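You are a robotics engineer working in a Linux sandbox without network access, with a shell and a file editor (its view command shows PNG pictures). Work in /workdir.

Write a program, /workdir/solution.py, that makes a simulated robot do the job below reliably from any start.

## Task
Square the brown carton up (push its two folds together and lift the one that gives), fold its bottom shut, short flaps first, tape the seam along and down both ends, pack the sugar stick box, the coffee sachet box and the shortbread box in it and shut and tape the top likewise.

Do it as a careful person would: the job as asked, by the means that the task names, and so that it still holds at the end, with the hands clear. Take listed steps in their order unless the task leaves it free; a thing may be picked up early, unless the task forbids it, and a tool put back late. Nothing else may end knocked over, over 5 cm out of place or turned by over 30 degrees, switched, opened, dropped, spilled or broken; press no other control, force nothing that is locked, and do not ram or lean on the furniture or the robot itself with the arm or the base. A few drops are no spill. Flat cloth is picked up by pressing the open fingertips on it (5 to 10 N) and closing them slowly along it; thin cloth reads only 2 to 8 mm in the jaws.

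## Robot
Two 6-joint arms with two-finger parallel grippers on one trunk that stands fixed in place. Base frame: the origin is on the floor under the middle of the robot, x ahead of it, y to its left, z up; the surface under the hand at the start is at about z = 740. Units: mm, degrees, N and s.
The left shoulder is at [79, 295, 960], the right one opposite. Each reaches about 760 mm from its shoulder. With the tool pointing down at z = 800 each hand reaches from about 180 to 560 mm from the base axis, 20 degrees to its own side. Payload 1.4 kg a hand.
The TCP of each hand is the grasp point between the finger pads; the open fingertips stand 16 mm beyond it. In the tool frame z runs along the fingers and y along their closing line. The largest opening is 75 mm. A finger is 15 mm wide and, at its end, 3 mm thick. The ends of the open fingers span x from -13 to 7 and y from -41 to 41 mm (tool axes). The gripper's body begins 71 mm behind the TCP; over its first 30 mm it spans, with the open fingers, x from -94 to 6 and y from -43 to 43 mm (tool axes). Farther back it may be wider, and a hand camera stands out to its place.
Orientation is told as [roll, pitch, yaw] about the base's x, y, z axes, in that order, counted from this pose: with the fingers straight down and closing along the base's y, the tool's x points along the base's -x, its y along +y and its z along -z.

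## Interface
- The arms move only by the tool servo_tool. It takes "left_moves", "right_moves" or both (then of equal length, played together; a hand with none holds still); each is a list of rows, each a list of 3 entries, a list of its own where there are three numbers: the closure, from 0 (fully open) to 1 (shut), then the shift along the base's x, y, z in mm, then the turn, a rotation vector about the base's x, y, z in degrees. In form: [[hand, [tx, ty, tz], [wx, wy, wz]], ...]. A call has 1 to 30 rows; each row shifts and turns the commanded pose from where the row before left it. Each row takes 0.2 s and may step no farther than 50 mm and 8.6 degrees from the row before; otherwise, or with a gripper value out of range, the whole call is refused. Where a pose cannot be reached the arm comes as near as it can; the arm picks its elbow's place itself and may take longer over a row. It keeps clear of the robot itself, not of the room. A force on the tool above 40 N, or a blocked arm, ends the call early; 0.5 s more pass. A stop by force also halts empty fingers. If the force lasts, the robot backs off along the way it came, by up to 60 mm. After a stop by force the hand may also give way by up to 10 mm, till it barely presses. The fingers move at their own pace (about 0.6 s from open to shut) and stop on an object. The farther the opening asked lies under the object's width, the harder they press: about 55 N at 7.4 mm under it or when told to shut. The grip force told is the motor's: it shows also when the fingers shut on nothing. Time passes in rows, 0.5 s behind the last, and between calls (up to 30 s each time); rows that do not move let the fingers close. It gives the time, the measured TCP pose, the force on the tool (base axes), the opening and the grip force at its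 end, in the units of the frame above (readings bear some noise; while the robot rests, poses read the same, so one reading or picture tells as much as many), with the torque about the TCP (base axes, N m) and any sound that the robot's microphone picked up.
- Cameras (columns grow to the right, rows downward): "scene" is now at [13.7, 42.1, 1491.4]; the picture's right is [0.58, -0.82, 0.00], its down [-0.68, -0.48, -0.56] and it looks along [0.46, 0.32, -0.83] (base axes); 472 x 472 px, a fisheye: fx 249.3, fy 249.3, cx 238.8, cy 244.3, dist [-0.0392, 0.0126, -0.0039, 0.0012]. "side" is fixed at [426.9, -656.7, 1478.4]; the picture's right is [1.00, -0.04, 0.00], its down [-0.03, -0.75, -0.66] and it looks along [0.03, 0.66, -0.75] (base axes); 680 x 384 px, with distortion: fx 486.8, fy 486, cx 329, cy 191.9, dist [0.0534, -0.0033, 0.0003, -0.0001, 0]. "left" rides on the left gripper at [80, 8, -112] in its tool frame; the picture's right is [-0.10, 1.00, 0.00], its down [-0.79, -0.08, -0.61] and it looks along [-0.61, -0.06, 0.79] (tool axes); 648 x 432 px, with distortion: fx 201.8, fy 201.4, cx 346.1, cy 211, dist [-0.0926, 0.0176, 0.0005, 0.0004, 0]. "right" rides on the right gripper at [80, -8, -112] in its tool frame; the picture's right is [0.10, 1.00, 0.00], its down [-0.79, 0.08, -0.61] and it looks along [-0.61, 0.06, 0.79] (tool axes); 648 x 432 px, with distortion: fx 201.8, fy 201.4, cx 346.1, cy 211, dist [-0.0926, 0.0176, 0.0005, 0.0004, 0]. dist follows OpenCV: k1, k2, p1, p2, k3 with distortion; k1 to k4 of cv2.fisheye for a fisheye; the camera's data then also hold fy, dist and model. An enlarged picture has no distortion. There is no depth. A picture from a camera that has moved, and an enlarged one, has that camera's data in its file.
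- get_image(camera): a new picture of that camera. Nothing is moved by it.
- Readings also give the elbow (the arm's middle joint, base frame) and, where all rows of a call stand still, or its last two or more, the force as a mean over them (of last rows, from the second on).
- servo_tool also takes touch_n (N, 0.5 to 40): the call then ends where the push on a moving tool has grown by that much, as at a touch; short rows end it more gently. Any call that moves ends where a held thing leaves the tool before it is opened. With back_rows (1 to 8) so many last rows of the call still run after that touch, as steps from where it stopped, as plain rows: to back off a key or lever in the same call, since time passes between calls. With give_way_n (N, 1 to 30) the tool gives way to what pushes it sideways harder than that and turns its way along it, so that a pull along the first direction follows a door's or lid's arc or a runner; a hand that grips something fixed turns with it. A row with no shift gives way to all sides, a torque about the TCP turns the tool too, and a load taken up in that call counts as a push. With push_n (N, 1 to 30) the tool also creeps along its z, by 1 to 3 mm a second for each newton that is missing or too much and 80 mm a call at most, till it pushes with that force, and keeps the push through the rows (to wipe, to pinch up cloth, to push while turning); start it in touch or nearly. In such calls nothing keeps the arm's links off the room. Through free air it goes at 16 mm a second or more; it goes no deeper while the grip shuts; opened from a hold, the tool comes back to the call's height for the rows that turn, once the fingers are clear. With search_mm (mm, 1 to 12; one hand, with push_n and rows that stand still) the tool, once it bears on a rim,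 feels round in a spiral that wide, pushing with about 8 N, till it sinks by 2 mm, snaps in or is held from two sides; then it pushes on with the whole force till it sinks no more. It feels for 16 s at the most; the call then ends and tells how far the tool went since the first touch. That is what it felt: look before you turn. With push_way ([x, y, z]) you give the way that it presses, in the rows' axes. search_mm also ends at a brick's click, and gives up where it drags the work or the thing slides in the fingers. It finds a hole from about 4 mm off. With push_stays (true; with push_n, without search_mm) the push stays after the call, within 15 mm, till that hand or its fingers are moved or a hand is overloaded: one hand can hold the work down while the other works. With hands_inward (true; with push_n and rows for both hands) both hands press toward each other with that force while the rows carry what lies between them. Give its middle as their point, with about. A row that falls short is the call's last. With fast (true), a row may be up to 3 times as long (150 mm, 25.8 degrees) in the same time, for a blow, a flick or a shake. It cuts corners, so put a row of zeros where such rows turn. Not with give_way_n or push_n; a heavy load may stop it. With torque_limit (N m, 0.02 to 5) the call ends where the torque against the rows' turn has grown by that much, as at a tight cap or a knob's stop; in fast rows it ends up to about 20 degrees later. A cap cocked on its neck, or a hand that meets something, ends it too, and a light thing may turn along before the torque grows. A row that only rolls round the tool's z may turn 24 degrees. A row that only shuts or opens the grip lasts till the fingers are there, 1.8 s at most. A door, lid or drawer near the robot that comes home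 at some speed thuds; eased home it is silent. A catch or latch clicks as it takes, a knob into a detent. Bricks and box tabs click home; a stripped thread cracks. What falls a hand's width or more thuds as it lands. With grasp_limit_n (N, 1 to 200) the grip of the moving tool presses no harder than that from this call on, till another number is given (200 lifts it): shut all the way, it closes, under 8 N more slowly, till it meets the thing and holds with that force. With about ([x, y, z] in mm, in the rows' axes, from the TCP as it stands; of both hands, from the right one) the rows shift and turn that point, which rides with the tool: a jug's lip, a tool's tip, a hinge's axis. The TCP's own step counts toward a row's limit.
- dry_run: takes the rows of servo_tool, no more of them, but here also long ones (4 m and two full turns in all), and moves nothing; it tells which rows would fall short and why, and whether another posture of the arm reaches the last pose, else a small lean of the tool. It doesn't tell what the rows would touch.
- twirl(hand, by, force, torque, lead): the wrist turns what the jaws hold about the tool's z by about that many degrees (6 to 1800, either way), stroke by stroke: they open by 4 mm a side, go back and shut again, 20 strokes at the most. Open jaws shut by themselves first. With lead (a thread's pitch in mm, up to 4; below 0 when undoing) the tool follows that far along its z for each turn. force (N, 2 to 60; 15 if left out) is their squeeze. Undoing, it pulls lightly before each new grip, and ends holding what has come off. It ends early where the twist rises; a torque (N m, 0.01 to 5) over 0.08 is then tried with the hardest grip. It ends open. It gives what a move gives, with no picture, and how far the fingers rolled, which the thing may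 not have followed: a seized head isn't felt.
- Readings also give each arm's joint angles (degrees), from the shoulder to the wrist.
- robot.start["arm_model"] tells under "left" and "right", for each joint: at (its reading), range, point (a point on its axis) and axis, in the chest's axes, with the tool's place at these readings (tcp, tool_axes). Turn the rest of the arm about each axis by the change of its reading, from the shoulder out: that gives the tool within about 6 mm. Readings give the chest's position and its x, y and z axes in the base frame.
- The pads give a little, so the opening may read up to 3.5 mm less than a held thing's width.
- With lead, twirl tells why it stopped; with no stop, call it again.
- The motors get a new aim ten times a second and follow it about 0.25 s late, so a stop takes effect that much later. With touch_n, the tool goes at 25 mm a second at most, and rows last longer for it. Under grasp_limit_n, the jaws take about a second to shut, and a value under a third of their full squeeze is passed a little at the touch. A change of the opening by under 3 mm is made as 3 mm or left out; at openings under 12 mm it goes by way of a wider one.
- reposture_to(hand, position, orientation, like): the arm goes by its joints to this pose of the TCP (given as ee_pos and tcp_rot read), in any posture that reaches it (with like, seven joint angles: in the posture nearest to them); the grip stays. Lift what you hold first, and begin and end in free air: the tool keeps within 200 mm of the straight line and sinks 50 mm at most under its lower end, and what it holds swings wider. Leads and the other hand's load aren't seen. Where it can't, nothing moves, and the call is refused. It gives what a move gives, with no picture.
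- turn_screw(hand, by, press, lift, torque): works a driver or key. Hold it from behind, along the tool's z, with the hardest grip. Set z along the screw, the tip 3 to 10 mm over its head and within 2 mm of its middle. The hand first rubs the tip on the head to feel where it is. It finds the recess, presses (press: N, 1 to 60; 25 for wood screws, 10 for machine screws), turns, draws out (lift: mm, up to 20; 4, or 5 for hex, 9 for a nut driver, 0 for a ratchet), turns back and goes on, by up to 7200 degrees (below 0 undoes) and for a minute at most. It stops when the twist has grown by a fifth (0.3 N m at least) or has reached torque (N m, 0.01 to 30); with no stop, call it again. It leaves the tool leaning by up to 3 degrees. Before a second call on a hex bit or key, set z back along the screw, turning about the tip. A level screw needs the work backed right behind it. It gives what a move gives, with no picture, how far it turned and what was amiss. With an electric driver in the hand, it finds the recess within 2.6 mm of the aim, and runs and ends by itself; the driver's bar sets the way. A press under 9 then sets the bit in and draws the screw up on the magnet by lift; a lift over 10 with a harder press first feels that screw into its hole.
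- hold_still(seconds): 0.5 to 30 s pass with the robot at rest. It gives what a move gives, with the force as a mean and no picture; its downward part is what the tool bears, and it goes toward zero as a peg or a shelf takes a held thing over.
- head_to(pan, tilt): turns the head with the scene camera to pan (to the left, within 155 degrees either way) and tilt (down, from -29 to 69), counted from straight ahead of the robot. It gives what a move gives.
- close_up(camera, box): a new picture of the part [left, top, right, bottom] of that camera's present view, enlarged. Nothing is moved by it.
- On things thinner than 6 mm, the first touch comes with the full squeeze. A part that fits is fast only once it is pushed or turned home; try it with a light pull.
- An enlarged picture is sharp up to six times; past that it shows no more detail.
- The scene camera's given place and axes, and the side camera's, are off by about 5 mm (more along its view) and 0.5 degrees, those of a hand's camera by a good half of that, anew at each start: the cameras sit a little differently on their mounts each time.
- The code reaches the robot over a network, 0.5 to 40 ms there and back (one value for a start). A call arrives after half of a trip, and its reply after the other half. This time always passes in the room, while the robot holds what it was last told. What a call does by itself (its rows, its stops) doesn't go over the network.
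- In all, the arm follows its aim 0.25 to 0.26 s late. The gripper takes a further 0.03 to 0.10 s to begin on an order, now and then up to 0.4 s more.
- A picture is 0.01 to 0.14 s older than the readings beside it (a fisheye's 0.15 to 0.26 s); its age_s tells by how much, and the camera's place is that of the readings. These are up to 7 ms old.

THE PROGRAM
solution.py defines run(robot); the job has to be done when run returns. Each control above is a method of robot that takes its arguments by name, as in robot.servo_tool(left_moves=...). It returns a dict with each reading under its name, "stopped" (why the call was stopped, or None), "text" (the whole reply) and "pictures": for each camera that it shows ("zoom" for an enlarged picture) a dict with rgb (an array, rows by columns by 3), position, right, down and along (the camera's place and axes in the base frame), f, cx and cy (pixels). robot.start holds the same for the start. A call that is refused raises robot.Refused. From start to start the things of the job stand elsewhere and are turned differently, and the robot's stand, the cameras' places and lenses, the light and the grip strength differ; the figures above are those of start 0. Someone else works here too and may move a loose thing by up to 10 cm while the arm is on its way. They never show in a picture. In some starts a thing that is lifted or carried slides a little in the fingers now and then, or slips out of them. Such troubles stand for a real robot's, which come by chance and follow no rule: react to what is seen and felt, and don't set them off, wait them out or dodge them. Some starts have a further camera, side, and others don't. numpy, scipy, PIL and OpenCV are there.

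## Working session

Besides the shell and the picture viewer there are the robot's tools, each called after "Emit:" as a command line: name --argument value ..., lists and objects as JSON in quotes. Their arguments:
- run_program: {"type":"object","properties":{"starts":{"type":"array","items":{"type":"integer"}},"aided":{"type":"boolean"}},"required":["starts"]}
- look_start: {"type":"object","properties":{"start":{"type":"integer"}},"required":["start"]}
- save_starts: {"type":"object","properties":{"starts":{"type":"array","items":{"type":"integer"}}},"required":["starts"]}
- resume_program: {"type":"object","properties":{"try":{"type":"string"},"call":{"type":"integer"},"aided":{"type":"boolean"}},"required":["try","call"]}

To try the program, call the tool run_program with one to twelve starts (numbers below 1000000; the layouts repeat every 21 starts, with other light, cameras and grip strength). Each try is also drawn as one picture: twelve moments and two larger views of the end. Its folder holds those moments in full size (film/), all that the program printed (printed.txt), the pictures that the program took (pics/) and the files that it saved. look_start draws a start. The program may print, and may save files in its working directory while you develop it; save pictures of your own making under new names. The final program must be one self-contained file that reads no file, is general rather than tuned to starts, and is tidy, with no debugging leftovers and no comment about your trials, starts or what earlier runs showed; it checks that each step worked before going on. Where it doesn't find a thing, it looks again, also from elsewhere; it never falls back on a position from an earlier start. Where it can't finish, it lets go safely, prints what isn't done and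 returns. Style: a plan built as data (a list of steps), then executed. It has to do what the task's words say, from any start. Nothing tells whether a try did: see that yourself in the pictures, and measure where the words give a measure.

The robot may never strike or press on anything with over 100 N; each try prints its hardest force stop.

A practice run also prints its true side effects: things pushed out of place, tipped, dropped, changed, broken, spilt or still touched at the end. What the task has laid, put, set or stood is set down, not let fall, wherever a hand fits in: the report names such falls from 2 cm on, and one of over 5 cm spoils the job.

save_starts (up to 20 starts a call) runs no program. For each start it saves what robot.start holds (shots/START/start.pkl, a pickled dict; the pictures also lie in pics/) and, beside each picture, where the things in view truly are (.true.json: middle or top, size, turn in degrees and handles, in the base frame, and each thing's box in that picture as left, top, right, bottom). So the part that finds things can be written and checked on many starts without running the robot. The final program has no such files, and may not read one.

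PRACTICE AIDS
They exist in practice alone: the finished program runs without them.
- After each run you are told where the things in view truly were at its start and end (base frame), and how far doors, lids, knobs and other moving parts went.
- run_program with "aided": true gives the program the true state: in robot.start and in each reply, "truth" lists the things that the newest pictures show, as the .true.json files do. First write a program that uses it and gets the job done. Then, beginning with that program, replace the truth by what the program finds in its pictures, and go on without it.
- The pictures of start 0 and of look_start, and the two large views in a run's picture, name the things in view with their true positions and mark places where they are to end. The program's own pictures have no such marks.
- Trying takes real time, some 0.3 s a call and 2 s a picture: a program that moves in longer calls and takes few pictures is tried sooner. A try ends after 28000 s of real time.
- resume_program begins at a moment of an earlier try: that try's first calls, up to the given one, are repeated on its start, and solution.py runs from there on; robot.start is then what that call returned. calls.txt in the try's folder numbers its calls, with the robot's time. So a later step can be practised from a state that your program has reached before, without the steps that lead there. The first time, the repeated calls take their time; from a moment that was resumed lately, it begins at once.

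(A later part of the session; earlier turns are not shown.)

Emit:
run_program --starts '[138,139,146,147,150,161,173,175,177,185]'

```text
start 138: the program ran to its end; ended at 1517 s after 727 calls; force stops 0; side effects: none; picture: runs/179_start138/film.png
truly, at the start (base frame, mm): brown carton middle [495.0, -15.0, 742.0], turned -90.0 degrees; sugar stick box middle [373.0, 221.0, 758.0], turned -7.0 degrees; brown carton inside top [450.0, -15.0, 828.0], turned -90.0 degrees; coffee sachet box middle [495.0, 245.0, 760.0], turned -90.0 degrees; shortbread box middle [629.0, 278.0, 757.0], turned 153.0 degrees; brown carton front bottom flap middle [401.0, -15.0, 742.0], turned to 0.0 degrees (shut 90.0, open 0.0); brown carton left bottom flap middle [405.0, 20.0, 749.0], turned to 0.0 degrees (shut 90.0, open 0.0); brown carton back bottom flap middle [401.0, -185.0, 752.0], turned to 0.0 degrees (shut 90.0, open 0.0); brown carton left wall middle [495.0, 20.0, 749.0], turned to 2.0 degrees (shut 90.0, open 0.0); brown carton back wall middle [495.0, -185.0, 752.0], turned to 178.0 degrees (shut 90.0, open 0.0); brown carton left top flap middle [585.0, 20.0, 749.0], turned to 0.0 degrees (shut 90.0, open 0.0); brown carton front top flap middle [589.0, -15.0, 742.0], turned to 0.0 degrees (shut 90.0, open 0.0); brown carton back top flap middle [589.0, -185.0, 752.0], turned to 0.0 degrees (shut 90.0, open 0.0)
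truly, at the end (base frame, mm): brown carton middle [489.0, -11.0, 792.0], turned -35.0 degrees; sugar stick box middle [505.0, -80.0, 765.0], turned -35.0 degrees; brown carton inside top [440.0, -82.0, 748.0], turned -35.0 degrees; coffee sachet box middle [468.0, -141.0, 767.0], turned -33.0 degrees; shortbread box middle [467.0, -136.0, 804.0], turned 146.0 degrees; red tape gun middle [556.0, -469.0, 769.0], turned 10.0 degrees; brown carton back wall middle [392.0, -155.0, 792.0], turned to 90.9 degrees (shut 90.0, open 0.0); brown carton back top flap middle [417.0, -120.0, 843.0], turned to 90.1 degrees (shut 90.0, open 0.0)
truly, parts that move: brown carton front bottom flap turns from 90 (shut) to 0 (open) degrees: 0 at the start, -16.5 to 90.3 on the way, 90 at the end; brown carton left bottom flap turns from 90 (shut) to 0 (open) degrees: 0 at the start, 0 to 139.6 on the way, 89.7 at the end; brown carton back bottom flap turns from 90 (shut) to 0 (open) degrees: 0 at the start, -16.7 to 90.3 on the way, 90 at the end; brown carton left wall turns from 90 (shut) to 0 (open) degrees: 2 at the start, 2 to 135 on the way, 89.1 at the end; brown carton back wall turns from 90 (shut) to 0 (open) degrees: 178 at the start, 45 to 178 on the way, 90.9 at the end; brown carton left top flap turns from 90 (shut) to 0 (open) degrees: 0 at the start, 0 to 146.7 on the way, 90 at the end; brown carton front top flap turns from 90 (shut) to 0 (open) degrees: 0 at the start, -17.2 to 90.3 on the way, 90.2 at the end; brown carton back top flap turns from 90 (shut) to 0 (open) degrees: 0 at the start, -18.9 to 90.3 on the way, 90.1 at the end
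Could not fold the left bottom flap: stopped in row 2 (left hand): the arm was blocked (arm near the other arm); the commanded pose is now the measured one.
Could not fold the left top flap: stopped in row 3 (left hand): the arm was blocked (arm near the other arm); the commanded pose is now the measured one.
The carton is packed and taped.

start 139: the program ran to its end; ended at 1181 s after 581 calls; force stops 0; side effects: none; picture: runs/179_start139/film.png
truly, at the start (base frame, mm): brown carton middle [395.0, -65.0, 742.0], turned -90.0 degrees; sugar stick box middle [281.0, 173.0, 758.0], turned -131.0 degrees; brown carton inside top [350.0, -65.0, 828.0], turned -90.0 degrees; coffee sachet box middle [392.0, 293.0, 760.0], turned -173.0 degrees; shortbread box middle [590.0, 183.0, 757.0], turned -11.0 degrees; brown carton front bottom flap middle [301.0, -65.0, 742.0], turned to 0.0 degrees (shut 90.0, open 0.0); brown carton left bottom flap middle [305.0, -30.0, 749.0], turned to 0.0 degrees (shut 90.0, open 0.0); brown carton back bottom flap middle [301.0, -235.0, 752.0], turned to 0.0 degrees (shut 90.0, open 0.0); brown carton left wall middle [395.0, -30.0, 749.0], turned to 2.0 degrees (shut 90.0, open 0.0); brown carton right bottom flap middle [305.0, -270.0, 745.0], turned to -0.0 degrees (shut 90.0, open 0.0); brown carton back wall middle [395.0, -235.0, 752.0], turned to 178.0 degrees (shut 90.0, open 0.0); brown carton right wall middle [395.0, -270.0, 745.0], turned to 2.0 degrees (shut 90.0, open 0.0); brown carton left top flap middle [485.0, -30.0, 749.0], turned to 0.0 degrees (shut 90.0, open 0.0); brown carton front top flap middle [489.0, -65.0, 742.0], turned to 0.0 degrees (shut 90.0, open 0.0); brown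 carton back top flap middle [489.0, -235.0, 752.0], turned to 0.0 degrees (shut 90.0, open 0.0); brown carton right top flap middle [485.0, -270.0, 745.0], turned to -0.0 degrees (shut 90.0, open 0.0)
truly, at the end (base frame, mm): brown carton middle [492.0, -14.0, 792.0], turned -36.0 degrees; sugar stick box middle [502.0, -80.0, 765.0], turned 144.0 degrees; brown carton inside top [442.0, -85.0, 748.0], turned -36.0 degrees; coffee sachet box middle [459.0, -141.0, 767.0], turned 145.0 degrees; shortbread box middle [468.0, -143.0, 804.0], turned -35.0 degrees; red tape gun middle [455.0, -513.0, 769.0], turned 10.0 degrees; brown carton back wall middle [397.0, -159.0, 792.0], turned to 92.2 degrees (shut 90.0, open 0.0); brown carton back top flap middle [422.0, -124.0, 843.0], turned to 90.1 degrees (shut 90.0, open 0.0)
truly, parts that move: brown carton front bottom flap turns from 90 (shut) to 0 (open) degrees: 0 at the start, -0.8 to 90.3 on the way, 90 at the end; brown carton left bottom flap turns from 90 (shut) to 0 (open) degrees: 0 at the start, 0 to 143.1 on the way, 89.7 at the end; brown carton back bottom flap turns from 90 (shut) to 0 (open) degrees: 0 at the start, -3.1 to 90.3 on the way, 90 at the end; brown carton left wall turns from 90 (shut) to 0 (open) degrees: 2 at the start, 2 to 135 on the way, 87.8 at the end; brown carton right bottom flap turns from 90 (shut) to 0 (open) degrees: -0 at the start, -0.5 to 93.9 on the way, 89.7 at the end; brown carton back wall turns from 90 (shut) to 0 (open) degrees: 178 at the start, 45 to 178 on the way, 92.2 at the end; brown carton right wall turns from 90 (shut) to 0 (open) degrees: 2 at the start, 2 to 135 on the way, 87.8 at the end; brown carton left top flap turns from 90 (shut) to 0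 (open) degrees: 0 at the start, 0 to 147.3 on the way, 90 at the end
The carton is packed and taped.

start 146: the program ran to its end; ended at 1269 s after 632 calls; force stops 0; side effects: none; picture: runs/179_start146/film.png
truly, at the start (base frame, mm): brown carton middle [491.0, -117.0, 742.0], turned -60.0 degrees; sugar stick box middle [393.0, 172.0, 758.0], turned 87.0 degrees; brown carton inside top [453.0, -139.0, 828.0], turned -60.0 degrees; coffee sachet box middle [537.0, 129.0, 760.0], turned -106.0 degrees; shortbread box middle [675.0, 168.0, 757.0], turned 174.0 degrees; brown carton left bottom flap middle [396.0, -132.0, 749.0], turned to 0.0 degrees (shut 90.0, open 0.0); brown carton front bottom flap middle [410.0, -164.0, 742.0], turned to 0.0 degrees (shut 90.0, open 0.0); brown carton left wall middle [473.0, -86.0, 749.0], turned to 2.0 degrees (shut 90.0, open 0.0); brown carton left top flap middle [551.0, -41.0, 749.0], turned to 0.0 degrees (shut 90.0, open 0.0); brown carton back bottom flap middle [496.0, -311.0, 752.0], turned to 0.0 degrees (shut 90.0, open 0.0); brown carton front top flap middle [572.0, -69.0, 742.0], turned to 0.0 degrees (shut 90.0, open 0.0); brown carton back wall middle [577.0, -263.0, 752.0], turned to 178.0 degrees (shut 90.0, open 0.0); brown carton back top flap middle [658.0, -216.0, 752.0], turned to 0.0 degrees (shut 90.0, open 0.0)
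truly, at the end (base frame, mm): brown carton middle [487.0, -11.0, 792.0], turned -35.0 degrees; sugar stick box middle [506.0, -82.0, 765.0], turned 144.0 degrees; brown carton inside top [437.0, -82.0, 748.0], turned -35.0 degrees; coffee sachet box middle [460.0, -143.0, 767.0], turned -36.0 degrees; shortbread box middle [462.0, -139.0, 804.0], turned 145.0 degrees; red tape gun middle [536.0, -656.0, 769.0], turned -13.0 degrees; brown carton back wall middle [392.0, -157.0, 792.0], turned to 92.2 degrees (shut 90.0, open 0.0); brown carton back top flap middle [417.0, -121.0, 843.0], turned to 90.1 degrees (shut 90.0, open 0.0)
truly, parts that move: brown carton left bottom flap turns from 90 (shut) to 0 (open) degrees: 0 at the start, 0 to 142.7 on the way, 89.7 at the end; brown carton front bottom flap turns from 90 (shut) to 0 (open) degrees: 0 at the start, -0.6 to 90.3 on the way, 90 at the end; brown carton left wall turns from 90 (shut) to 0 (open) degrees: 2 at the start, 2 to 135 on the way, 87.8 at the end; brown carton left top flap turns from 90 (shut) to 0 (open) degrees: 0 at the start, 0 to 144 on the way, 90 at the end; brown carton back bottom flap turns from 90 (shut) to 0 (open) degrees: 0 at the start, -2.7 to 90.3 on the way, 90 at the end; brown carton front top flap turns from 90 (shut) to 0 (open) degrees: 0 at the start, -2.8 to 90.3 on the way, 90.2 at the end; brown carton back wall turns from 90 (shut) to 0 (open) degrees: 178 at the start, 45 to 178 on the way, 92.2 at the end; brown carton back top flap turns from 90 (shut) to 0 (open) degrees: 0 at the start, -1.8 to 90.3 on the way, 90.1 at the end
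The carton is packed and taped.

start 147: the program ran to its end; ended at 1235 s after 608 calls; force stops 0; side effects: none; picture: runs/179_start147/film.png
truly, at the start (base frame, mm): brown carton middle [418.0, -45.0, 742.0], turned -94.0 degrees; sugar stick box middle [376.0, 278.0, 758.0], turned -68.0 degrees; brown carton inside top [373.0, -42.0, 828.0], turned -94.0 degrees; coffee sachet box middle [395.0, 153.0, 760.0], turned -14.0 degrees; shortbread box middle [524.0, 366.0, 757.0], turned -8.0 degrees; brown carton front bottom flap middle [324.0, -39.0, 742.0], turned to 0.0 degrees (shut 90.0, open 0.0); brown carton left bottom flap middle [330.0, -4.0, 749.0], turned to 0.0 degrees (shut 90.0, open 0.0); brown carton back bottom flap middle [313.0, -208.0, 752.0], turned to 0.0 degrees (shut 90.0, open 0.0); brown carton left wall middle [420.0, -10.0, 749.0], turned to 2.0 degrees (shut 90.0, open 0.0); brown carton back wall middle [407.0, -214.0, 752.0], turned to 178.0 degrees (shut 90.0, open 0.0); brown carton left top flap middle [510.0, -16.0, 749.0], turned to 0.0 degrees (shut 90.0, open 0.0); brown carton front top flap middle [511.0, -51.0, 742.0], turned to 0.0 degrees (shut 90.0, open 0.0); brown carton back top flap middle [500.0, -220.0, 752.0], turned to 0.0 degrees (shut 90.0, open 0.0)
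truly, at the end (base frame, mm): brown carton middle [488.0, -8.0, 792.0], turned -36.0 degrees; sugar stick box middle [507.0, -80.0, 765.0], turned -35.0 degrees; brown carton inside top [437.0, -79.0, 748.0], turned -36.0 degrees; coffee sachet box middle [458.0, -140.0, 767.0], turned -35.0 degrees; shortbread box middle [459.0, -134.0, 804.0], turned -35.0 degrees; brown carton back wall middle [392.0, -153.0, 792.0], turned to 92.1 degrees (shut 90.0, open 0.0); red tape gun middle [607.0, -425.0, 769.0], turned 4.0 degrees
truly, parts that move: brown carton front bottom flap turns from 90 (shut) to 0 (open) degrees: 0 at the start, -0.6 to 90.3 on the way, 90 at the end; brown carton left bottom flap turns from 90 (shut) to 0 (open) degrees: 0 at the start, 0 to 144 on the way, 89.7 at the end; brown carton back bottom flap turns from 90 (shut) to 0 (open) degrees: 0 at the start, -3 to 90.3 on the way, 90 at the end; brown carton left wall turns from 90 (shut) to 0 (open) degrees: 2 at the start, 2 to 135 on the way, 87.9 at the end; brown carton back wall turns from 90 (shut) to 0 (open) degrees: 178 at the start, 45 to 178 on the way, 92.1 at the end; brown carton left top flap turns from 90 (shut) to 0 (open) degrees: 0 at the start, 0 to 146.9 on the way, 90 at the end; brown carton front top flap turns from 90 (shut) to 0 (open) degrees: 0 at the start, -2.8 to 90.3 on the way, 90.2 at the end; brown carton back top flap turns from 90 (shut) to 0 (open) degrees: 0 at the start, -1.2 to 90.3 on the way, 90.1 at the end
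The carton is packed and taped.

start 150: the program ran to its end; ended at 1272 s after 622 calls; force stops 0; side effects: none; picture: runs/179_start150/film.png
truly, at the start (base frame, mm): brown carton middle [495.0, -15.0, 742.0], turned -90.0 degrees; sugar stick box middle [438.0, 166.0, 758.0], turned 31.0 degrees; brown carton inside top [450.0, -15.0, 828.0], turned -90.0 degrees; coffee sachet box middle [497.0, 315.0, 760.0], turned 73.0 degrees; shortbread box middle [648.0, 229.0, 757.0], turned 134.0 degrees; brown carton front bottom flap middle [401.0, -15.0, 742.0], turned to 0.0 degrees (shut 90.0, open 0.0); brown carton left bottom flap middle [405.0, 20.0, 749.0], turned to 0.0 degrees (shut 90.0, open 0.0); brown carton back bottom flap middle [401.0, -185.0, 752.0], turned to 0.0 degrees (shut 90.0, open 0.0); brown carton right bottom flap middle [405.0, -220.0, 745.0], turned to -0.0 degrees (shut 90.0, open 0.0); brown carton left wall middle [495.0, 20.0, 749.0], turned to 2.0 degrees (shut 90.0, open 0.0); brown carton back wall middle [495.0, -185.0, 752.0], turned to 178.0 degrees (shut 90.0, open 0.0); brown carton right wall middle [495.0, -220.0, 745.0], turned to 2.0 degrees (shut 90.0, open 0.0); brown carton front top flap middle [589.0, -15.0, 742.0], turned to 0.0 degrees (shut 90.0, open 0.0); brown carton left top flap middle [585.0, 20.0, 749.0], turned to 0.0 degrees (shut 90.0, open 0.0); brown carton back top flap middle [589.0, -185.0, 752.0], turned to 0.0 degrees (shut 90.0, open 0.0); brown carton right top flap middle [585.0, -220.0, 745.0], turned to -0.0 degrees (shut 90.0, open 0.0)
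truly, at the end (base frame, mm): brown carton middle [486.0, -17.0, 792.0], turned -37.0 degrees; sugar stick box middle [501.0, -88.0, 765.0], turned -36.0 degrees; brown carton inside top [434.0, -87.0, 748.0], turned -37.0 degrees; coffee sachet box middle [460.0, -153.0, 767.0], turned -36.0 degrees; shortbread box middle [458.0, -147.0, 804.0], turned 144.0 degrees; red tape gun middle [543.0, -472.0, 769.0], turned 9.0 degrees; brown carton back wall middle [387.0, -160.0, 792.0], turned to 92.1 degrees (shut 90.0, open 0.0)
truly, parts that move: brown carton front bottom flap turns from 90 (shut) to 0 (open) degrees: 0 at the start, -0.8 to 90.3 on the way, 90 at the end; brown carton left bottom flap turns from 90 (shut) to 0 (open) degrees: 0 at the start, 0 to 147.1 on the way, 89.7 at the end; brown carton back bottom flap turns from 90 (shut) to 0 (open) degrees: 0 at the start, -2.9 to 90.3 on the way, 90 at the end; brown carton right bottom flap turns from 90 (shut) to 0 (open) degrees: -0 at the start, -0.9 to 100 on the way, 89.7 at the end; brown carton left wall turns from 90 (shut) to 0 (open) degrees: 2 at the start, 2 to 135 on the way, 87.9 at the end; brown carton back wall turns from 90 (shut) to 0 (open) degrees: 178 at the start, 45 to 178 on the way, 92.1 at the end; brown carton right wall turns from 90 (shut) to 0 (open) degrees: 2 at the start, 2 to 135 on the way, 87.9 at the end; brown carton front top flap turns from 90 (shut) to 0 (open) degrees: 0 at the start, -2.8 to 90.3 on the way, 90.2 at the end
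The carton is packed and taped.

start 161: the program ran to its end; ended at 1342 s after 636 calls; force stops 0; side effects: none; picture: runs/179_start161/film.png
truly, at the start (base frame, mm): brown carton middle [502.0, -170.0, 742.0], turned -94.0 degrees; sugar stick box middle [718.0, -134.0, 758.0], turned -38.0 degrees; brown carton inside top [458.0, -166.0, 828.0], turned -94.0 degrees; coffee sachet box middle [550.0, 93.0, 760.0], turned -94.0 degrees; shortbread box middle [672.0, 132.0, 757.0], turned 129.0 degrees; brown carton front bottom flap middle [408.0, -162.0, 742.0], turned to 0.0 degrees (shut 90.0, open 0.0); brown carton left bottom flap middle [415.0, -128.0, 749.0], turned to 0.0 degrees (shut 90.0, open 0.0); brown carton back bottom flap middle [395.0, -332.0, 752.0], turned to 0.0 degrees (shut 90.0, open 0.0); brown carton left wall middle [505.0, -135.0, 749.0], turned to 2.0 degrees (shut 90.0, open 0.0); brown carton back wall middle [489.0, -339.0, 752.0], turned to 178.0 degrees (shut 90.0, open 0.0); brown carton front top flap middle [596.0, -177.0, 742.0], turned to 0.0 degrees (shut 90.0, open 0.0); brown carton left top flap middle [594.0, -142.0, 749.0], turned to 0.0 degrees (shut 90.0, open 0.0); brown carton back top flap middle [582.0, -346.0, 752.0], turned to 0.0 degrees (shut 90.0, open 0.0)
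truly, at the end (base frame, mm): brown carton middle [491.0, -12.0, 792.0], turned -34.0 degrees; sugar stick box middle [510.0, -81.0, 765.0], turned -34.0 degrees; brown carton inside top [443.0, -84.0, 748.0], turned -34.0 degrees; coffee sachet box middle [470.0, -150.0, 767.0], turned -34.0 degrees; shortbread box middle [469.0, -139.0, 804.0], turned 145.0 degrees; brown carton back wall middle [396.0, -157.0, 792.0], turned to 91.0 degrees (shut 90.0, open 0.0); red tape gun middle [634.0, -617.0, 769.0], turned 20.0 degrees; brown carton back top flap middle [420.0, -121.0, 843.0], turned to 90.1 degrees (shut 90.0, open 0.0)
truly, parts that move: brown carton front bottom flap turns from 90 (shut) to 0 (open) degrees: 0 at the start, -1.1 to 90.3 on the way, 90 at the end; brown carton left bottom flap turns from 90 (shut) to 0 (open) degrees: 0 at the start, 0 to 142 on the way, 89.7 at the end; brown carton back bottom flap turns from 90 (shut) to 0 (open) degrees: 0 at the start, -2.5 to 90.3 on the way, 90 at the end; brown carton left wall turns from 90 (shut) to 0 (open) degrees: 2 at the start, 2 to 135 on the way, 89 at the end; brown carton back wall turns from 90 (shut) to 0 (open) degrees: 178 at the start, 45 to 178 on the way, 91 at the end; brown carton front top flap turns from 90 (shut) to 0 (open) degrees: 0 at the start, -2.6 to 90.3 on the way, 90.2 at the end; brown carton left top flap turns from 90 (shut) to 0 (open) degrees: 0 at the start, -4.8 to 145.8 on the way, 90 at the end; brown carton back top flap turns from 90 (shut) to 0 (open) degrees: 0 at the start, -1 to 90.3 on the way, 90.1 at the end
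The carton is packed and taped.

start 173: the program ran to its end; ended at 1318 s after 642 calls; force stops 0; side effects: none; picture: runs/179_start173/film.png
truly, at the start (base frame, mm): brown carton middle [473.0, -170.0, 742.0], turned -81.0 degrees; sugar stick box middle [483.0, 202.0, 758.0], turned -169.0 degrees; brown carton inside top [429.0, -177.0, 828.0], turned -81.0 degrees; coffee sachet box middle [754.0, 114.0, 760.0], turned 80.0 degrees; shortbread box middle [615.0, 42.0, 757.0], turned 88.0 degrees; brown carton left bottom flap middle [379.0, -149.0, 749.0], turned to 0.0 degrees (shut 90.0, open 0.0); brown carton front bottom flap middle [381.0, -184.0, 742.0], turned to 0.0 degrees (shut 90.0, open 0.0); brown carton left wall middle [468.0, -136.0, 749.0], turned to 2.0 degrees (shut 90.0, open 0.0); brown carton back bottom flap middle [406.0, -352.0, 752.0], turned to 0.0 degrees (shut 90.0, open 0.0); brown carton back wall middle [499.0, -338.0, 752.0], turned to 178.0 degrees (shut 90.0, open 0.0); brown carton left top flap middle [557.0, -122.0, 749.0], turned to 0.0 degrees (shut 90.0, open 0.0); brown carton front top flap middle [566.0, -157.0, 742.0], turned to 0.0 degrees (shut 90.0, open 0.0); brown carton back top flap middle [591.0, -325.0, 752.0], turned to 0.0 degrees (shut 90.0, open 0.0)
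truly, at the end (base frame, mm): brown carton middle [491.0, -9.0, 792.0], turned -35.0 degrees; sugar stick box middle [506.0, -79.0, 765.0], turned 144.0 degrees; brown carton inside top [441.0, -80.0, 748.0], turned -35.0 degrees; coffee sachet box middle [464.0, -143.0, 767.0], turned 145.0 degrees; shortbread box middle [466.0, -139.0, 804.0], turned 145.0 degrees; brown carton back wall middle [397.0, -155.0, 792.0], turned to 92.2 degrees (shut 90.0, open 0.0); brown carton back top flap middle [421.0, -120.0, 843.0], turned to 90.0 degrees (shut 90.0, open 0.0)
truly, parts that move: brown carton left bottom flap turns from 90 (shut) to 0 (open) degrees: 0 at the start, 0 to 147.2 on the way, 89.7 at the end; brown carton front bottom flap turns from 90 (shut) to 0 (open) degrees: 0 at the start, -0.6 to 90.3 on the way, 90 at the end; brown carton left wall turns from 90 (shut) to 0 (open) degrees: 2 at the start, 2 to 135 on the way, 87.8 at the end; brown carton back bottom flap turns from 90 (shut) to 0 (open) degrees: 0 at the start, -3.2 to 90.3 on the way, 90 at the end; brown carton back wall turns from 90 (shut) to 0 (open) degrees: 178 at the start, 45 to 178 on the way, 92.2 at the end; brown carton left top flap turns from 90 (shut) to 0 (open) degrees: 0 at the start, 0 to 146.4 on the way, 90 at the end; brown carton front top flap turns from 90 (shut) to 0 (open) degrees: 0 at the start, -2.7 to 90.3 on the way, 90.3 at the end; brown carton back top flap turns from 90 (shut) to 0 (open) degrees: 0 at the start, -1.1 to 90.3 on the way, 90 at the end
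The carton is packed and taped.

start 175: the program ran to its end; ended at 1226 s after 607 calls; force stops 0; side effects: none; picture: runs/179_start175/film.png
truly, at the start (base frame, mm): sugar stick box middle [324.0, 317.0, 758.0], turned -13.0 degrees; brown carton inside top [422.0, -55.0, 828.0], turned -89.0 degrees; coffee sachet box middle [484.0, 146.0, 760.0], turned -59.0 degrees; shortbread box middle [641.0, 289.0, 757.0], turned -82.0 degrees; brown carton left bottom flap middle [376.0, -20.0, 749.0], turned to 0.0 degrees (shut 90.0, open 0.0); brown carton front bottom flap middle [373.0, -56.0, 742.0], turned to 0.0 degrees (shut 90.0, open 0.0); brown carton back bottom flap middle [376.0, -225.0, 752.0], turned to 0.0 degrees (shut 90.0, open 0.0); brown carton left wall middle [466.0, -19.0, 749.0], turned to 2.0 degrees (shut 90.0, open 0.0); brown carton right bottom flap middle [381.0, -261.0, 745.0], turned to -0.0 degrees (shut 90.0, open 0.0); brown carton back wall middle [470.0, -224.0, 752.0], turned to 178.0 degrees (shut 90.0, open 0.0); brown carton left top flap middle [556.0, -17.0, 749.0], turned to 0.0 degrees (shut 90.0, open 0.0); brown carton front top flap middle [561.0, -52.0, 742.0], turned to 0.0 degrees (shut 90.0, open 0.0); brown carton back top flap middle [564.0, -222.0, 752.0], turned to 0.0 degrees (shut 90.0, open 0.0)
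truly, at the end (base frame, mm): brown carton middle [492.0, -7.0, 792.0], turned -35.0 degrees; brown carton inside top [442.0, -77.0, 748.0], turned -35.0 degrees; coffee sachet box middle [465.0, -141.0, 767.0], turned -36.0 degrees; shortbread box middle [467.0, -138.0, 804.0], turned -35.0 degrees; red tape gun middle [578.0, -502.0, 769.0], turned -1.0 degrees; brown carton back wall middle [397.0, -152.0, 792.0], turned to 92.2 degrees (shut 90.0, open 0.0); brown carton back top flap middle [422.0, -117.0, 843.0], turned to 90.1 degrees (shut 90.0, open 0.0)
truly, parts that move: brown carton left bottom flap turns from 90 (shut) to 0 (open) degrees: 0 at the start, 0 to 147.6 on the way, 89.7 at the end; brown carton front bottom flap turns from 90 (shut) to 0 (open) degrees: 0 at the start, -0.5 to 90.3 on the way, 90 at the end; brown carton back bottom flap turns from 90 (shut) to 0 (open) degrees: 0 at the start, -3.1 to 90.3 on the way, 90 at the end; brown carton left wall turns from 90 (shut) to 0 (open) degrees: 2 at the start, 2 to 135 on the way, 87.8 at the end; brown carton right bottom flap turns from 90 (shut) to 0 (open) degrees: -0 at the start, -0.4 to 98 on the way, 89.7 at the end; brown carton back wall turns from 90 (shut) to 0 (open) degrees: 178 at the start, 45 to 178 on the way, 92.2 at the end; brown carton left top flap turns from 90 (shut) to 0 (open) degrees: 0 at the start, 0 to 145.7 on the way, 89.8 at the end; brown carton front top flap turns from 90 (shut) to 0 (open) degrees: 0 at the start, -3.3 to 90.3 on the way, 90.1 at the end
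The carton is packed and taped.

start 177: the program ran to its end; ended at 1303 s after 636 calls; force stops 0; side effects: none; picture: runs/179_start177/film.png
truly, at the start (base frame, mm): brown carton middle [349.0, -172.0, 742.0], turned -77.0 degrees; sugar stick box middle [351.0, 130.0, 758.0], turned 121.0 degrees; brown carton inside top [305.0, -182.0, 828.0], turned -77.0 degrees; coffee sachet box middle [514.0, 32.0, 760.0], turned 95.0 degrees; shortbread box middle [654.0, 10.0, 757.0], turned -157.0 degrees; brown carton left bottom flap middle [253.0, -158.0, 749.0], turned to 0.0 degrees (shut 90.0, open 0.0); brown carton front bottom flap middle [257.0, -193.0, 742.0], turned to 0.0 degrees (shut 90.0, open 0.0); brown carton left wall middle [341.0, -138.0, 749.0], turned to 2.0 degrees (shut 90.0, open 0.0); brown carton left top flap middle [429.0, -118.0, 749.0], turned to 0.0 degrees (shut 90.0, open 0.0); brown carton back bottom flap middle [294.0, -358.0, 752.0], turned to 0.0 degrees (shut 90.0, open 0.0); brown carton back wall middle [386.0, -338.0, 752.0], turned to 178.0 degrees (shut 90.0, open 0.0); brown carton front top flap middle [440.0, -152.0, 742.0], turned to 0.0 degrees (shut 90.0, open 0.0); brown carton right bottom flap middle [306.0, -392.0, 745.0], turned to -0.0 degrees (shut 90.0, open 0.0); brown carton right wall middle [394.0, -372.0, 745.0], turned to 2.0 degrees (shut 90.0, open 0.0); brown carton back top flap middle [478.0, -317.0, 752.0], turned to 0.0 degrees (shut 90.0, open 0.0); brown carton right top flap middle [481.0, -353.0, 745.0], turned to -0.0 degrees (shut 90.0, open 0.0)
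truly, at the end (base frame, mm): brown carton middle [486.0, -16.0, 792.0], turned -37.0 degrees; sugar stick box middle [503.0, -88.0, 765.0], turned 145.0 degrees; brown carton inside top [434.0, -85.0, 748.0], turned -37.0 degrees; coffee sachet box middle [457.0, -149.0, 767.0], turned 143.0 degrees; shortbread box middle [458.0, -146.0, 804.0], turned 144.0 degrees; red tape gun middle [566.0, -601.0, 769.0], turned 19.0 degrees; brown carton back wall middle [387.0, -158.0, 792.0], turned to 92.1 degrees (shut 90.0, open 0.0); brown carton back top flap middle [413.0, -124.0, 843.0], turned to 90.1 degrees (shut 90.0, open 0.0)
truly, parts that move: brown carton left bottom flap turns from 90 (shut) to 0 (open) degrees: 0 at the start, 0 to 144.9 on the way, 89.7 at the end; brown carton front bottom flap turns from 90 (shut) to 0 (open) degrees: 0 at the start, -0.5 to 90.3 on the way, 90 at the end; brown carton left wall turns from 90 (shut) to 0 (open) degrees: 2 at the start, 2 to 135 on the way, 87.9 at the end; brown carton left top flap turns from 90 (shut) to 0 (open) degrees: 0 at the start, 0 to 144.1 on the way, 90 at the end; brown carton back bottom flap turns from 90 (shut) to 0 (open) degrees: 0 at the start, -2.9 to 90.3 on the way, 90 at the end; brown carton back wall turns from 90 (shut) to 0 (open) degrees: 178 at the start, 45 to 178 on the way, 92.1 at the end; brown carton front top flap turns from 90 (shut) to 0 (open) degrees: 0 at the start, -3.1 to 90.3 on the way, 90.3 at the end; brown carton right bottom flap turns from 90 (shut) to 0 (open) degrees: -0 at the start, -0.7 to 94.1 on the way, 89.7 at the end
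The carton is packed and taped.

start 185: the program ran to its end; ended at 1190 s after 574 calls; force stops 0; side effects: none; picture: runs/179_start185/film.png
truly, at the start (base frame, mm): brown carton middle [336.0, -73.0, 742.0], turned -89.0 degrees; sugar stick box middle [271.0, 160.0, 758.0], turned -99.0 degrees; brown carton inside top [291.0, -74.0, 828.0], turned -89.0 degrees; coffee sachet box middle [377.0, 213.0, 760.0], turned 115.0 degrees; shortbread box middle [530.0, 180.0, 757.0], turned -92.0 degrees; brown carton left wall middle [335.0, -38.0, 749.0], turned to 2.0 degrees (shut 90.0, open 0.0); brown carton left bottom flap middle [245.0, -40.0, 749.0], turned to 0.0 degrees (shut 90.0, open 0.0); brown carton front bottom flap middle [242.0, -75.0, 742.0], turned to 0.0 degrees (shut 90.0, open 0.0); brown carton left top flap middle [425.0, -37.0, 749.0], turned to 0.0 degrees (shut 90.0, open 0.0); brown carton front top flap middle [430.0, -72.0, 742.0], turned to 0.0 degrees (shut 90.0, open 0.0); brown carton back wall middle [338.0, -243.0, 752.0], turned to 178.0 degrees (shut 90.0, open 0.0); brown carton back bottom flap middle [245.0, -245.0, 752.0], turned to 0.0 degrees (shut 90.0, open 0.0); brown carton back top flap middle [432.0, -242.0, 752.0], turned to 0.0 degrees (shut 90.0, open 0.0); brown carton right wall middle [339.0, -278.0, 745.0], turned to 2.0 degrees (shut 90.0, open 0.0); brown carton right bottom flap middle [249.0, -280.0, 745.0], turned to -0.0 degrees (shut 90.0, open 0.0); brown carton right top flap middle [429.0, -277.0, 745.0], turned to -0.0 degrees (shut 90.0, open 0.0)
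truly, at the end (base frame, mm): brown carton middle [447.0, -112.0, 792.0], turned -52.0 degrees; sugar stick box middle [444.0, -184.0, 765.0], turned -51.0 degrees; brown carton inside top [379.0, -166.0, 748.0], turned -52.0 degrees; coffee sachet box middle [384.0, -233.0, 767.0], turned 128.0 degrees; shortbread box middle [388.0, -229.0, 804.0], turned -51.0 degrees; red tape gun middle [525.0, -544.0, 769.0], turned 3.0 degrees; brown carton back wall middle [314.0, -224.0, 792.0], turned to 92.1 degrees (shut 90.0, open 0.0); brown carton right top flap middle [428.0, -231.0, 839.0], turned to 90.0 degrees (shut 90.0, open 0.0); brown carton back top flap middle [348.0, -197.0, 843.0], turned to 90.1 degrees (shut 90.0, open 0.0); brown carton right wall middle [455.0, -264.0, 792.0], turned to 87.9 degrees (shut 90.0, open 0.0); brown carton right bottom flap middle [428.0, -231.0, 745.0], turned to 89.7 degrees (shut 90.0, open 0.0); brown carton back bottom flap middle [348.0, -197.0, 742.0], turned to 90.0 degrees (shut 90.0, open 0.0); brown carton front top flap middle [413.0, -139.0, 843.0], turned to 90.2 degrees (shut 90.0, open 0.0); brown carton left top flap middle [333.0, -105.0, 839.0], turned to 90.0 degrees (shut 90.0, open 0.0)
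truly, parts that move: brown carton left wall turns from 90 (shut) to 0 (open) degrees: 2 at the start, 2 to 135 on the way, 87.9 at the end; brown carton left bottom flap turns from 90 (shut) to 0 (open) degrees: 0 at the start, 0 to 144 on the way, 89.7 at the end; brown carton front bottom flap turns from 90 (shut) to 0 (open) degrees: 0 at the start, -0.6 to 90.3 on the way, 90 at the end; brown carton left top flap turns from 90 (shut) to 0 (open) degrees: 0 at the start, 0 to 145.2 on the way, 90 at the end; brown carton front top flap turns from 90 (shut) to 0 (open) degrees: 0 at the start, -3 to 90.3 on the way, 90.2 at the end; brown carton back wall turns from 90 (shut) to 0 (open) degrees: 178 at the start, 45 to 178 on the way, 92.1 at the end; brown carton back bottom flap turns from 90 (shut) to 0 (open) degrees: 0 at the start, -2.9 to 90.3 on the way, 90 at the end; brown carton back top flap turns from 90 (shut) to 0 (open) degrees: 0 at the start, -1 to 90.3 on the way, 90.1 at the end
The carton is packed and taped.
```

```bash
cd /workdir && cmp solution.py v/final_179.py && echo same && wc -l solution.py && cat v/end.py && ls -d */ | head -50
```

```text
same
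2213 solution.py
"""end.py PREFIX: per try, the pictures of both tape checks (top + left end by the head, right end by the hand) and the end"""
import sys,glob,cv2,numpy as np
rows=[]; H=190
for d in sorted(sum([glob.glob(f'/workdir/runs/{p}*') for p in sys.argv[1:]],[])):
    fs=sorted(glob.glob(d+'/pics/*.png'),key=lambda f:int(f.split('/')[-1].split('_')[0])); R=[i for i,f in enumerate(fs) if f.endswith('right.png') and 'zoom' in fs[i-1] and i+1<len(fs) and 'right' not in fs[i+1] and i>40]
    ims=[]
    for i in ([R[0],R[-1]] if R else []):
        ims+=[cv2.imread(fs[i-1]),cv2.imread(fs[i])[40:300,340:]]
    film=cv2.imread(d+'/film.png'); ims.append(film[film.shape[0]-400:,120:520])
    r=np.hstack([cv2.resize(im,(int(im.shape[1]*H/im.shape[0]),H),interpolation=cv2.INTER_AREA) for im in ims]); cv2.putText(r,d.split('/')[-1],(3,14),0,.5,(0,255,255),1); rows.append(r)
W=max(r.shape[1] for r in rows); rows=[np.pad(r,((0,0),(0,W-r.shape[1]),(0,0))) for r in rows]
cv2.imwrite('/workdir/v/a.png',np.vstack(rows))
__pycache__/
pics/
runs/
shots/
src/
start0/
v/
```

```bash
cd /workdir && python3 v/end.py 179; ls -la v/a.png
```

```text
-rw-r--r-- 1 agent agent 2867124 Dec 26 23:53 v/a.png
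```

View /workdir/v/a.png

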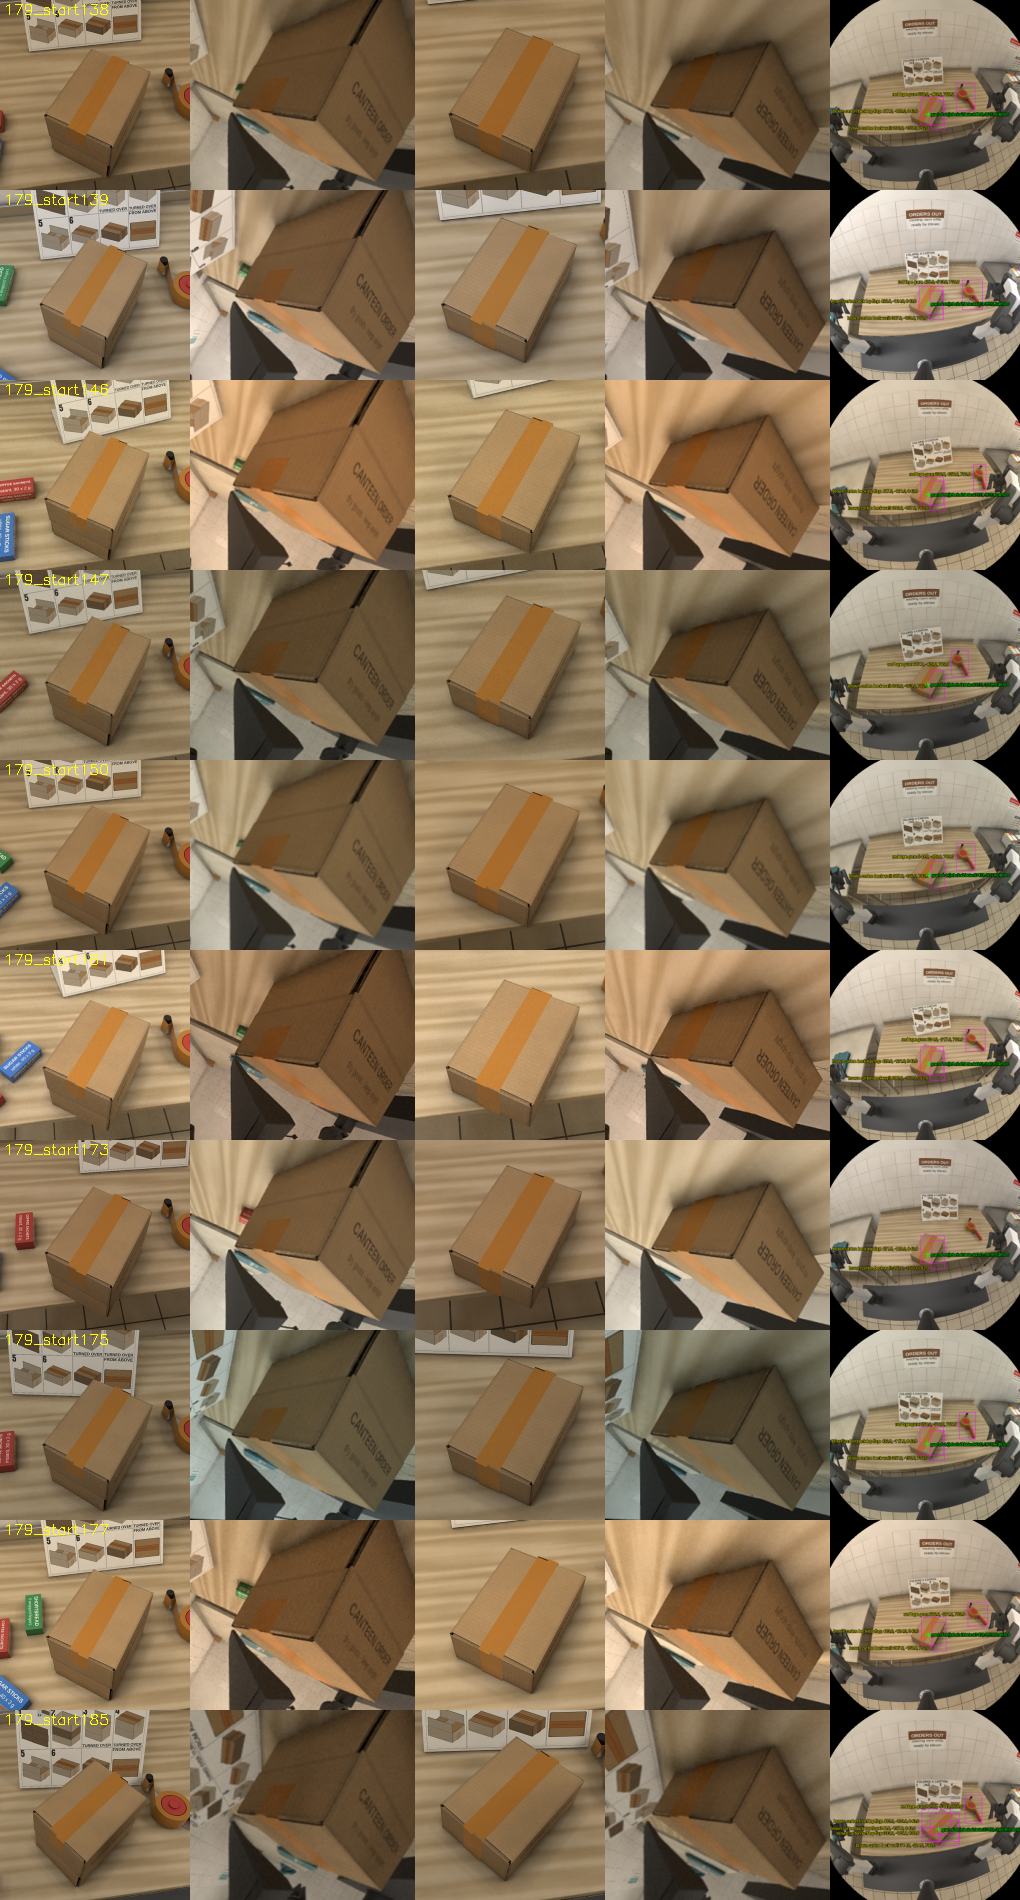

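```bash
cd /workdir && ls -d runs/179*; d=$(ls -d runs/179*175*); ls $d; cat $d/printed.txt | tail -30; ls $d/pics | wc -l; ls $d/film
```

```text
runs/179_start138
runs/179_start139
runs/179_start146
runs/179_start147
runs/179_start150
runs/179_start161
runs/179_start173
runs/179_start175
runs/179_start177
runs/179_start185
calls.txt
film
film.png
pics
printed.txt
solution.py
The carton is packed and taped.
298
00_0s.png
01_38s.png
02_77s.png
03_121s.png
04_177s.png
05_254s.png
06_426s.png
07_593s.png
08_781s.png
09_911s.png
10_1075s.png
11_1226s.png
```

```bash
cd /workdir && d=runs/179_start175; ls $d/pics | grep png | sort -n | tr '\n' ' '; echo; wc -l $d/calls.txt; head -5 $d/calls.txt
```

```text
000_left.png 000_right.png 000_scene.png 000_side.png 008_scene.png 009_zoom.png 010_zoom.png 011_zoom.png 012_zoom.png 013_zoom.png 014_zoom.png 015_zoom.png 016_zoom.png 017_zoom.png 019_zoom.png 020_zoom.png 021_zoom.png 025_left.png 028_left.png 032_left.png 035_left.png 039_left.png 042_left.png 046_left.png 050_left.png 053_left.png 057_left.png 061_left.png 064_left.png 067_zoom.png 068_zoom.png 069_zoom.png 070_zoom.png 072_zoom.png 073_zoom.png 077_right.png 081_right.png 084_right.png 088_right.png 093_right.png 099_right.png 102_right.png 105_right.png 109_right.png 112_right.png 115_right.png 119_right.png 121_zoom.png 122_zoom.png 123_zoom.png 124_zoom.png 126_zoom.png 129_zoom.png 131_zoom.png 143_zoom.png 144_zoom.png 147_zoom.png 154_zoom.png 155_zoom.png 156_zoom.png 157_zoom.png 158_zoom.png 163_zoom.png 168_zoom.png 169_zoom.png 172_zoom.png 195_zoom.png 196_zoom.png 197_zoom.png 201_zoom.png 209_zoom.png 210_zoom.png 211_zoom.png 213_zoom.png 221_zoom.png 222_zoom.png 226_zoom.png 231_zoom.png 260_zoom.png 287_zoom.png 289_zoom.png 310_zoom.png 324_zoom.png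 327_zoom.png 335_zoom.png 336_zoom.png 357_zoom.png 382_zoom.png 383_zoom.png 384_zoom.png 385_zoom.png 388_right.png 390_zoom.png 391_zoom.png 396_zoom.png 403_zoom.png 404_zoom.png 405_zoom.png 409_zoom.png 416_zoom.png 417_zoom.png 418_zoom.png 419_zoom.png 420_zoom.png 422_zoom.png 424_zoom.png 428_zoom.png 438_zoom.png 439_zoom.png 440_zoom.png 441_zoom.png 442_zoom.png 443_zoom.png 445_zoom.png 447_zoom.png 451_zoom.png 462_zoom.png 463_zoom.png 464_zoom.png 465_zoom.png 466_zoom.png 467_zoom.png 469_zoom.png 471_zoom.png 475_zoom.png 486_zoom.png 487_zoom.png 488_zoom.png 489_zoom.png 492_zoom.png 498_zoom.png 525_zoom.png 551_zoom.png 553_zoom.png 571_zoom.png 585_zoom.png 589_zoom.png 597_zoom.png 598_zoom.png 620_zoom.png 644_zoom.png 645_zoom.png 646_zoom.png 647_zoom.png 651_right.png 653_zoom.png 654_zoom.png 656_zoom.png 663_zoom.png 
607 runs/179_start175/calls.txt
1 5.2 s servo_tool
2 5.9 s reposture_to
3 12.1 s servo_tool
4 12.8 s reposture_to
5 14.0 s head_to
```

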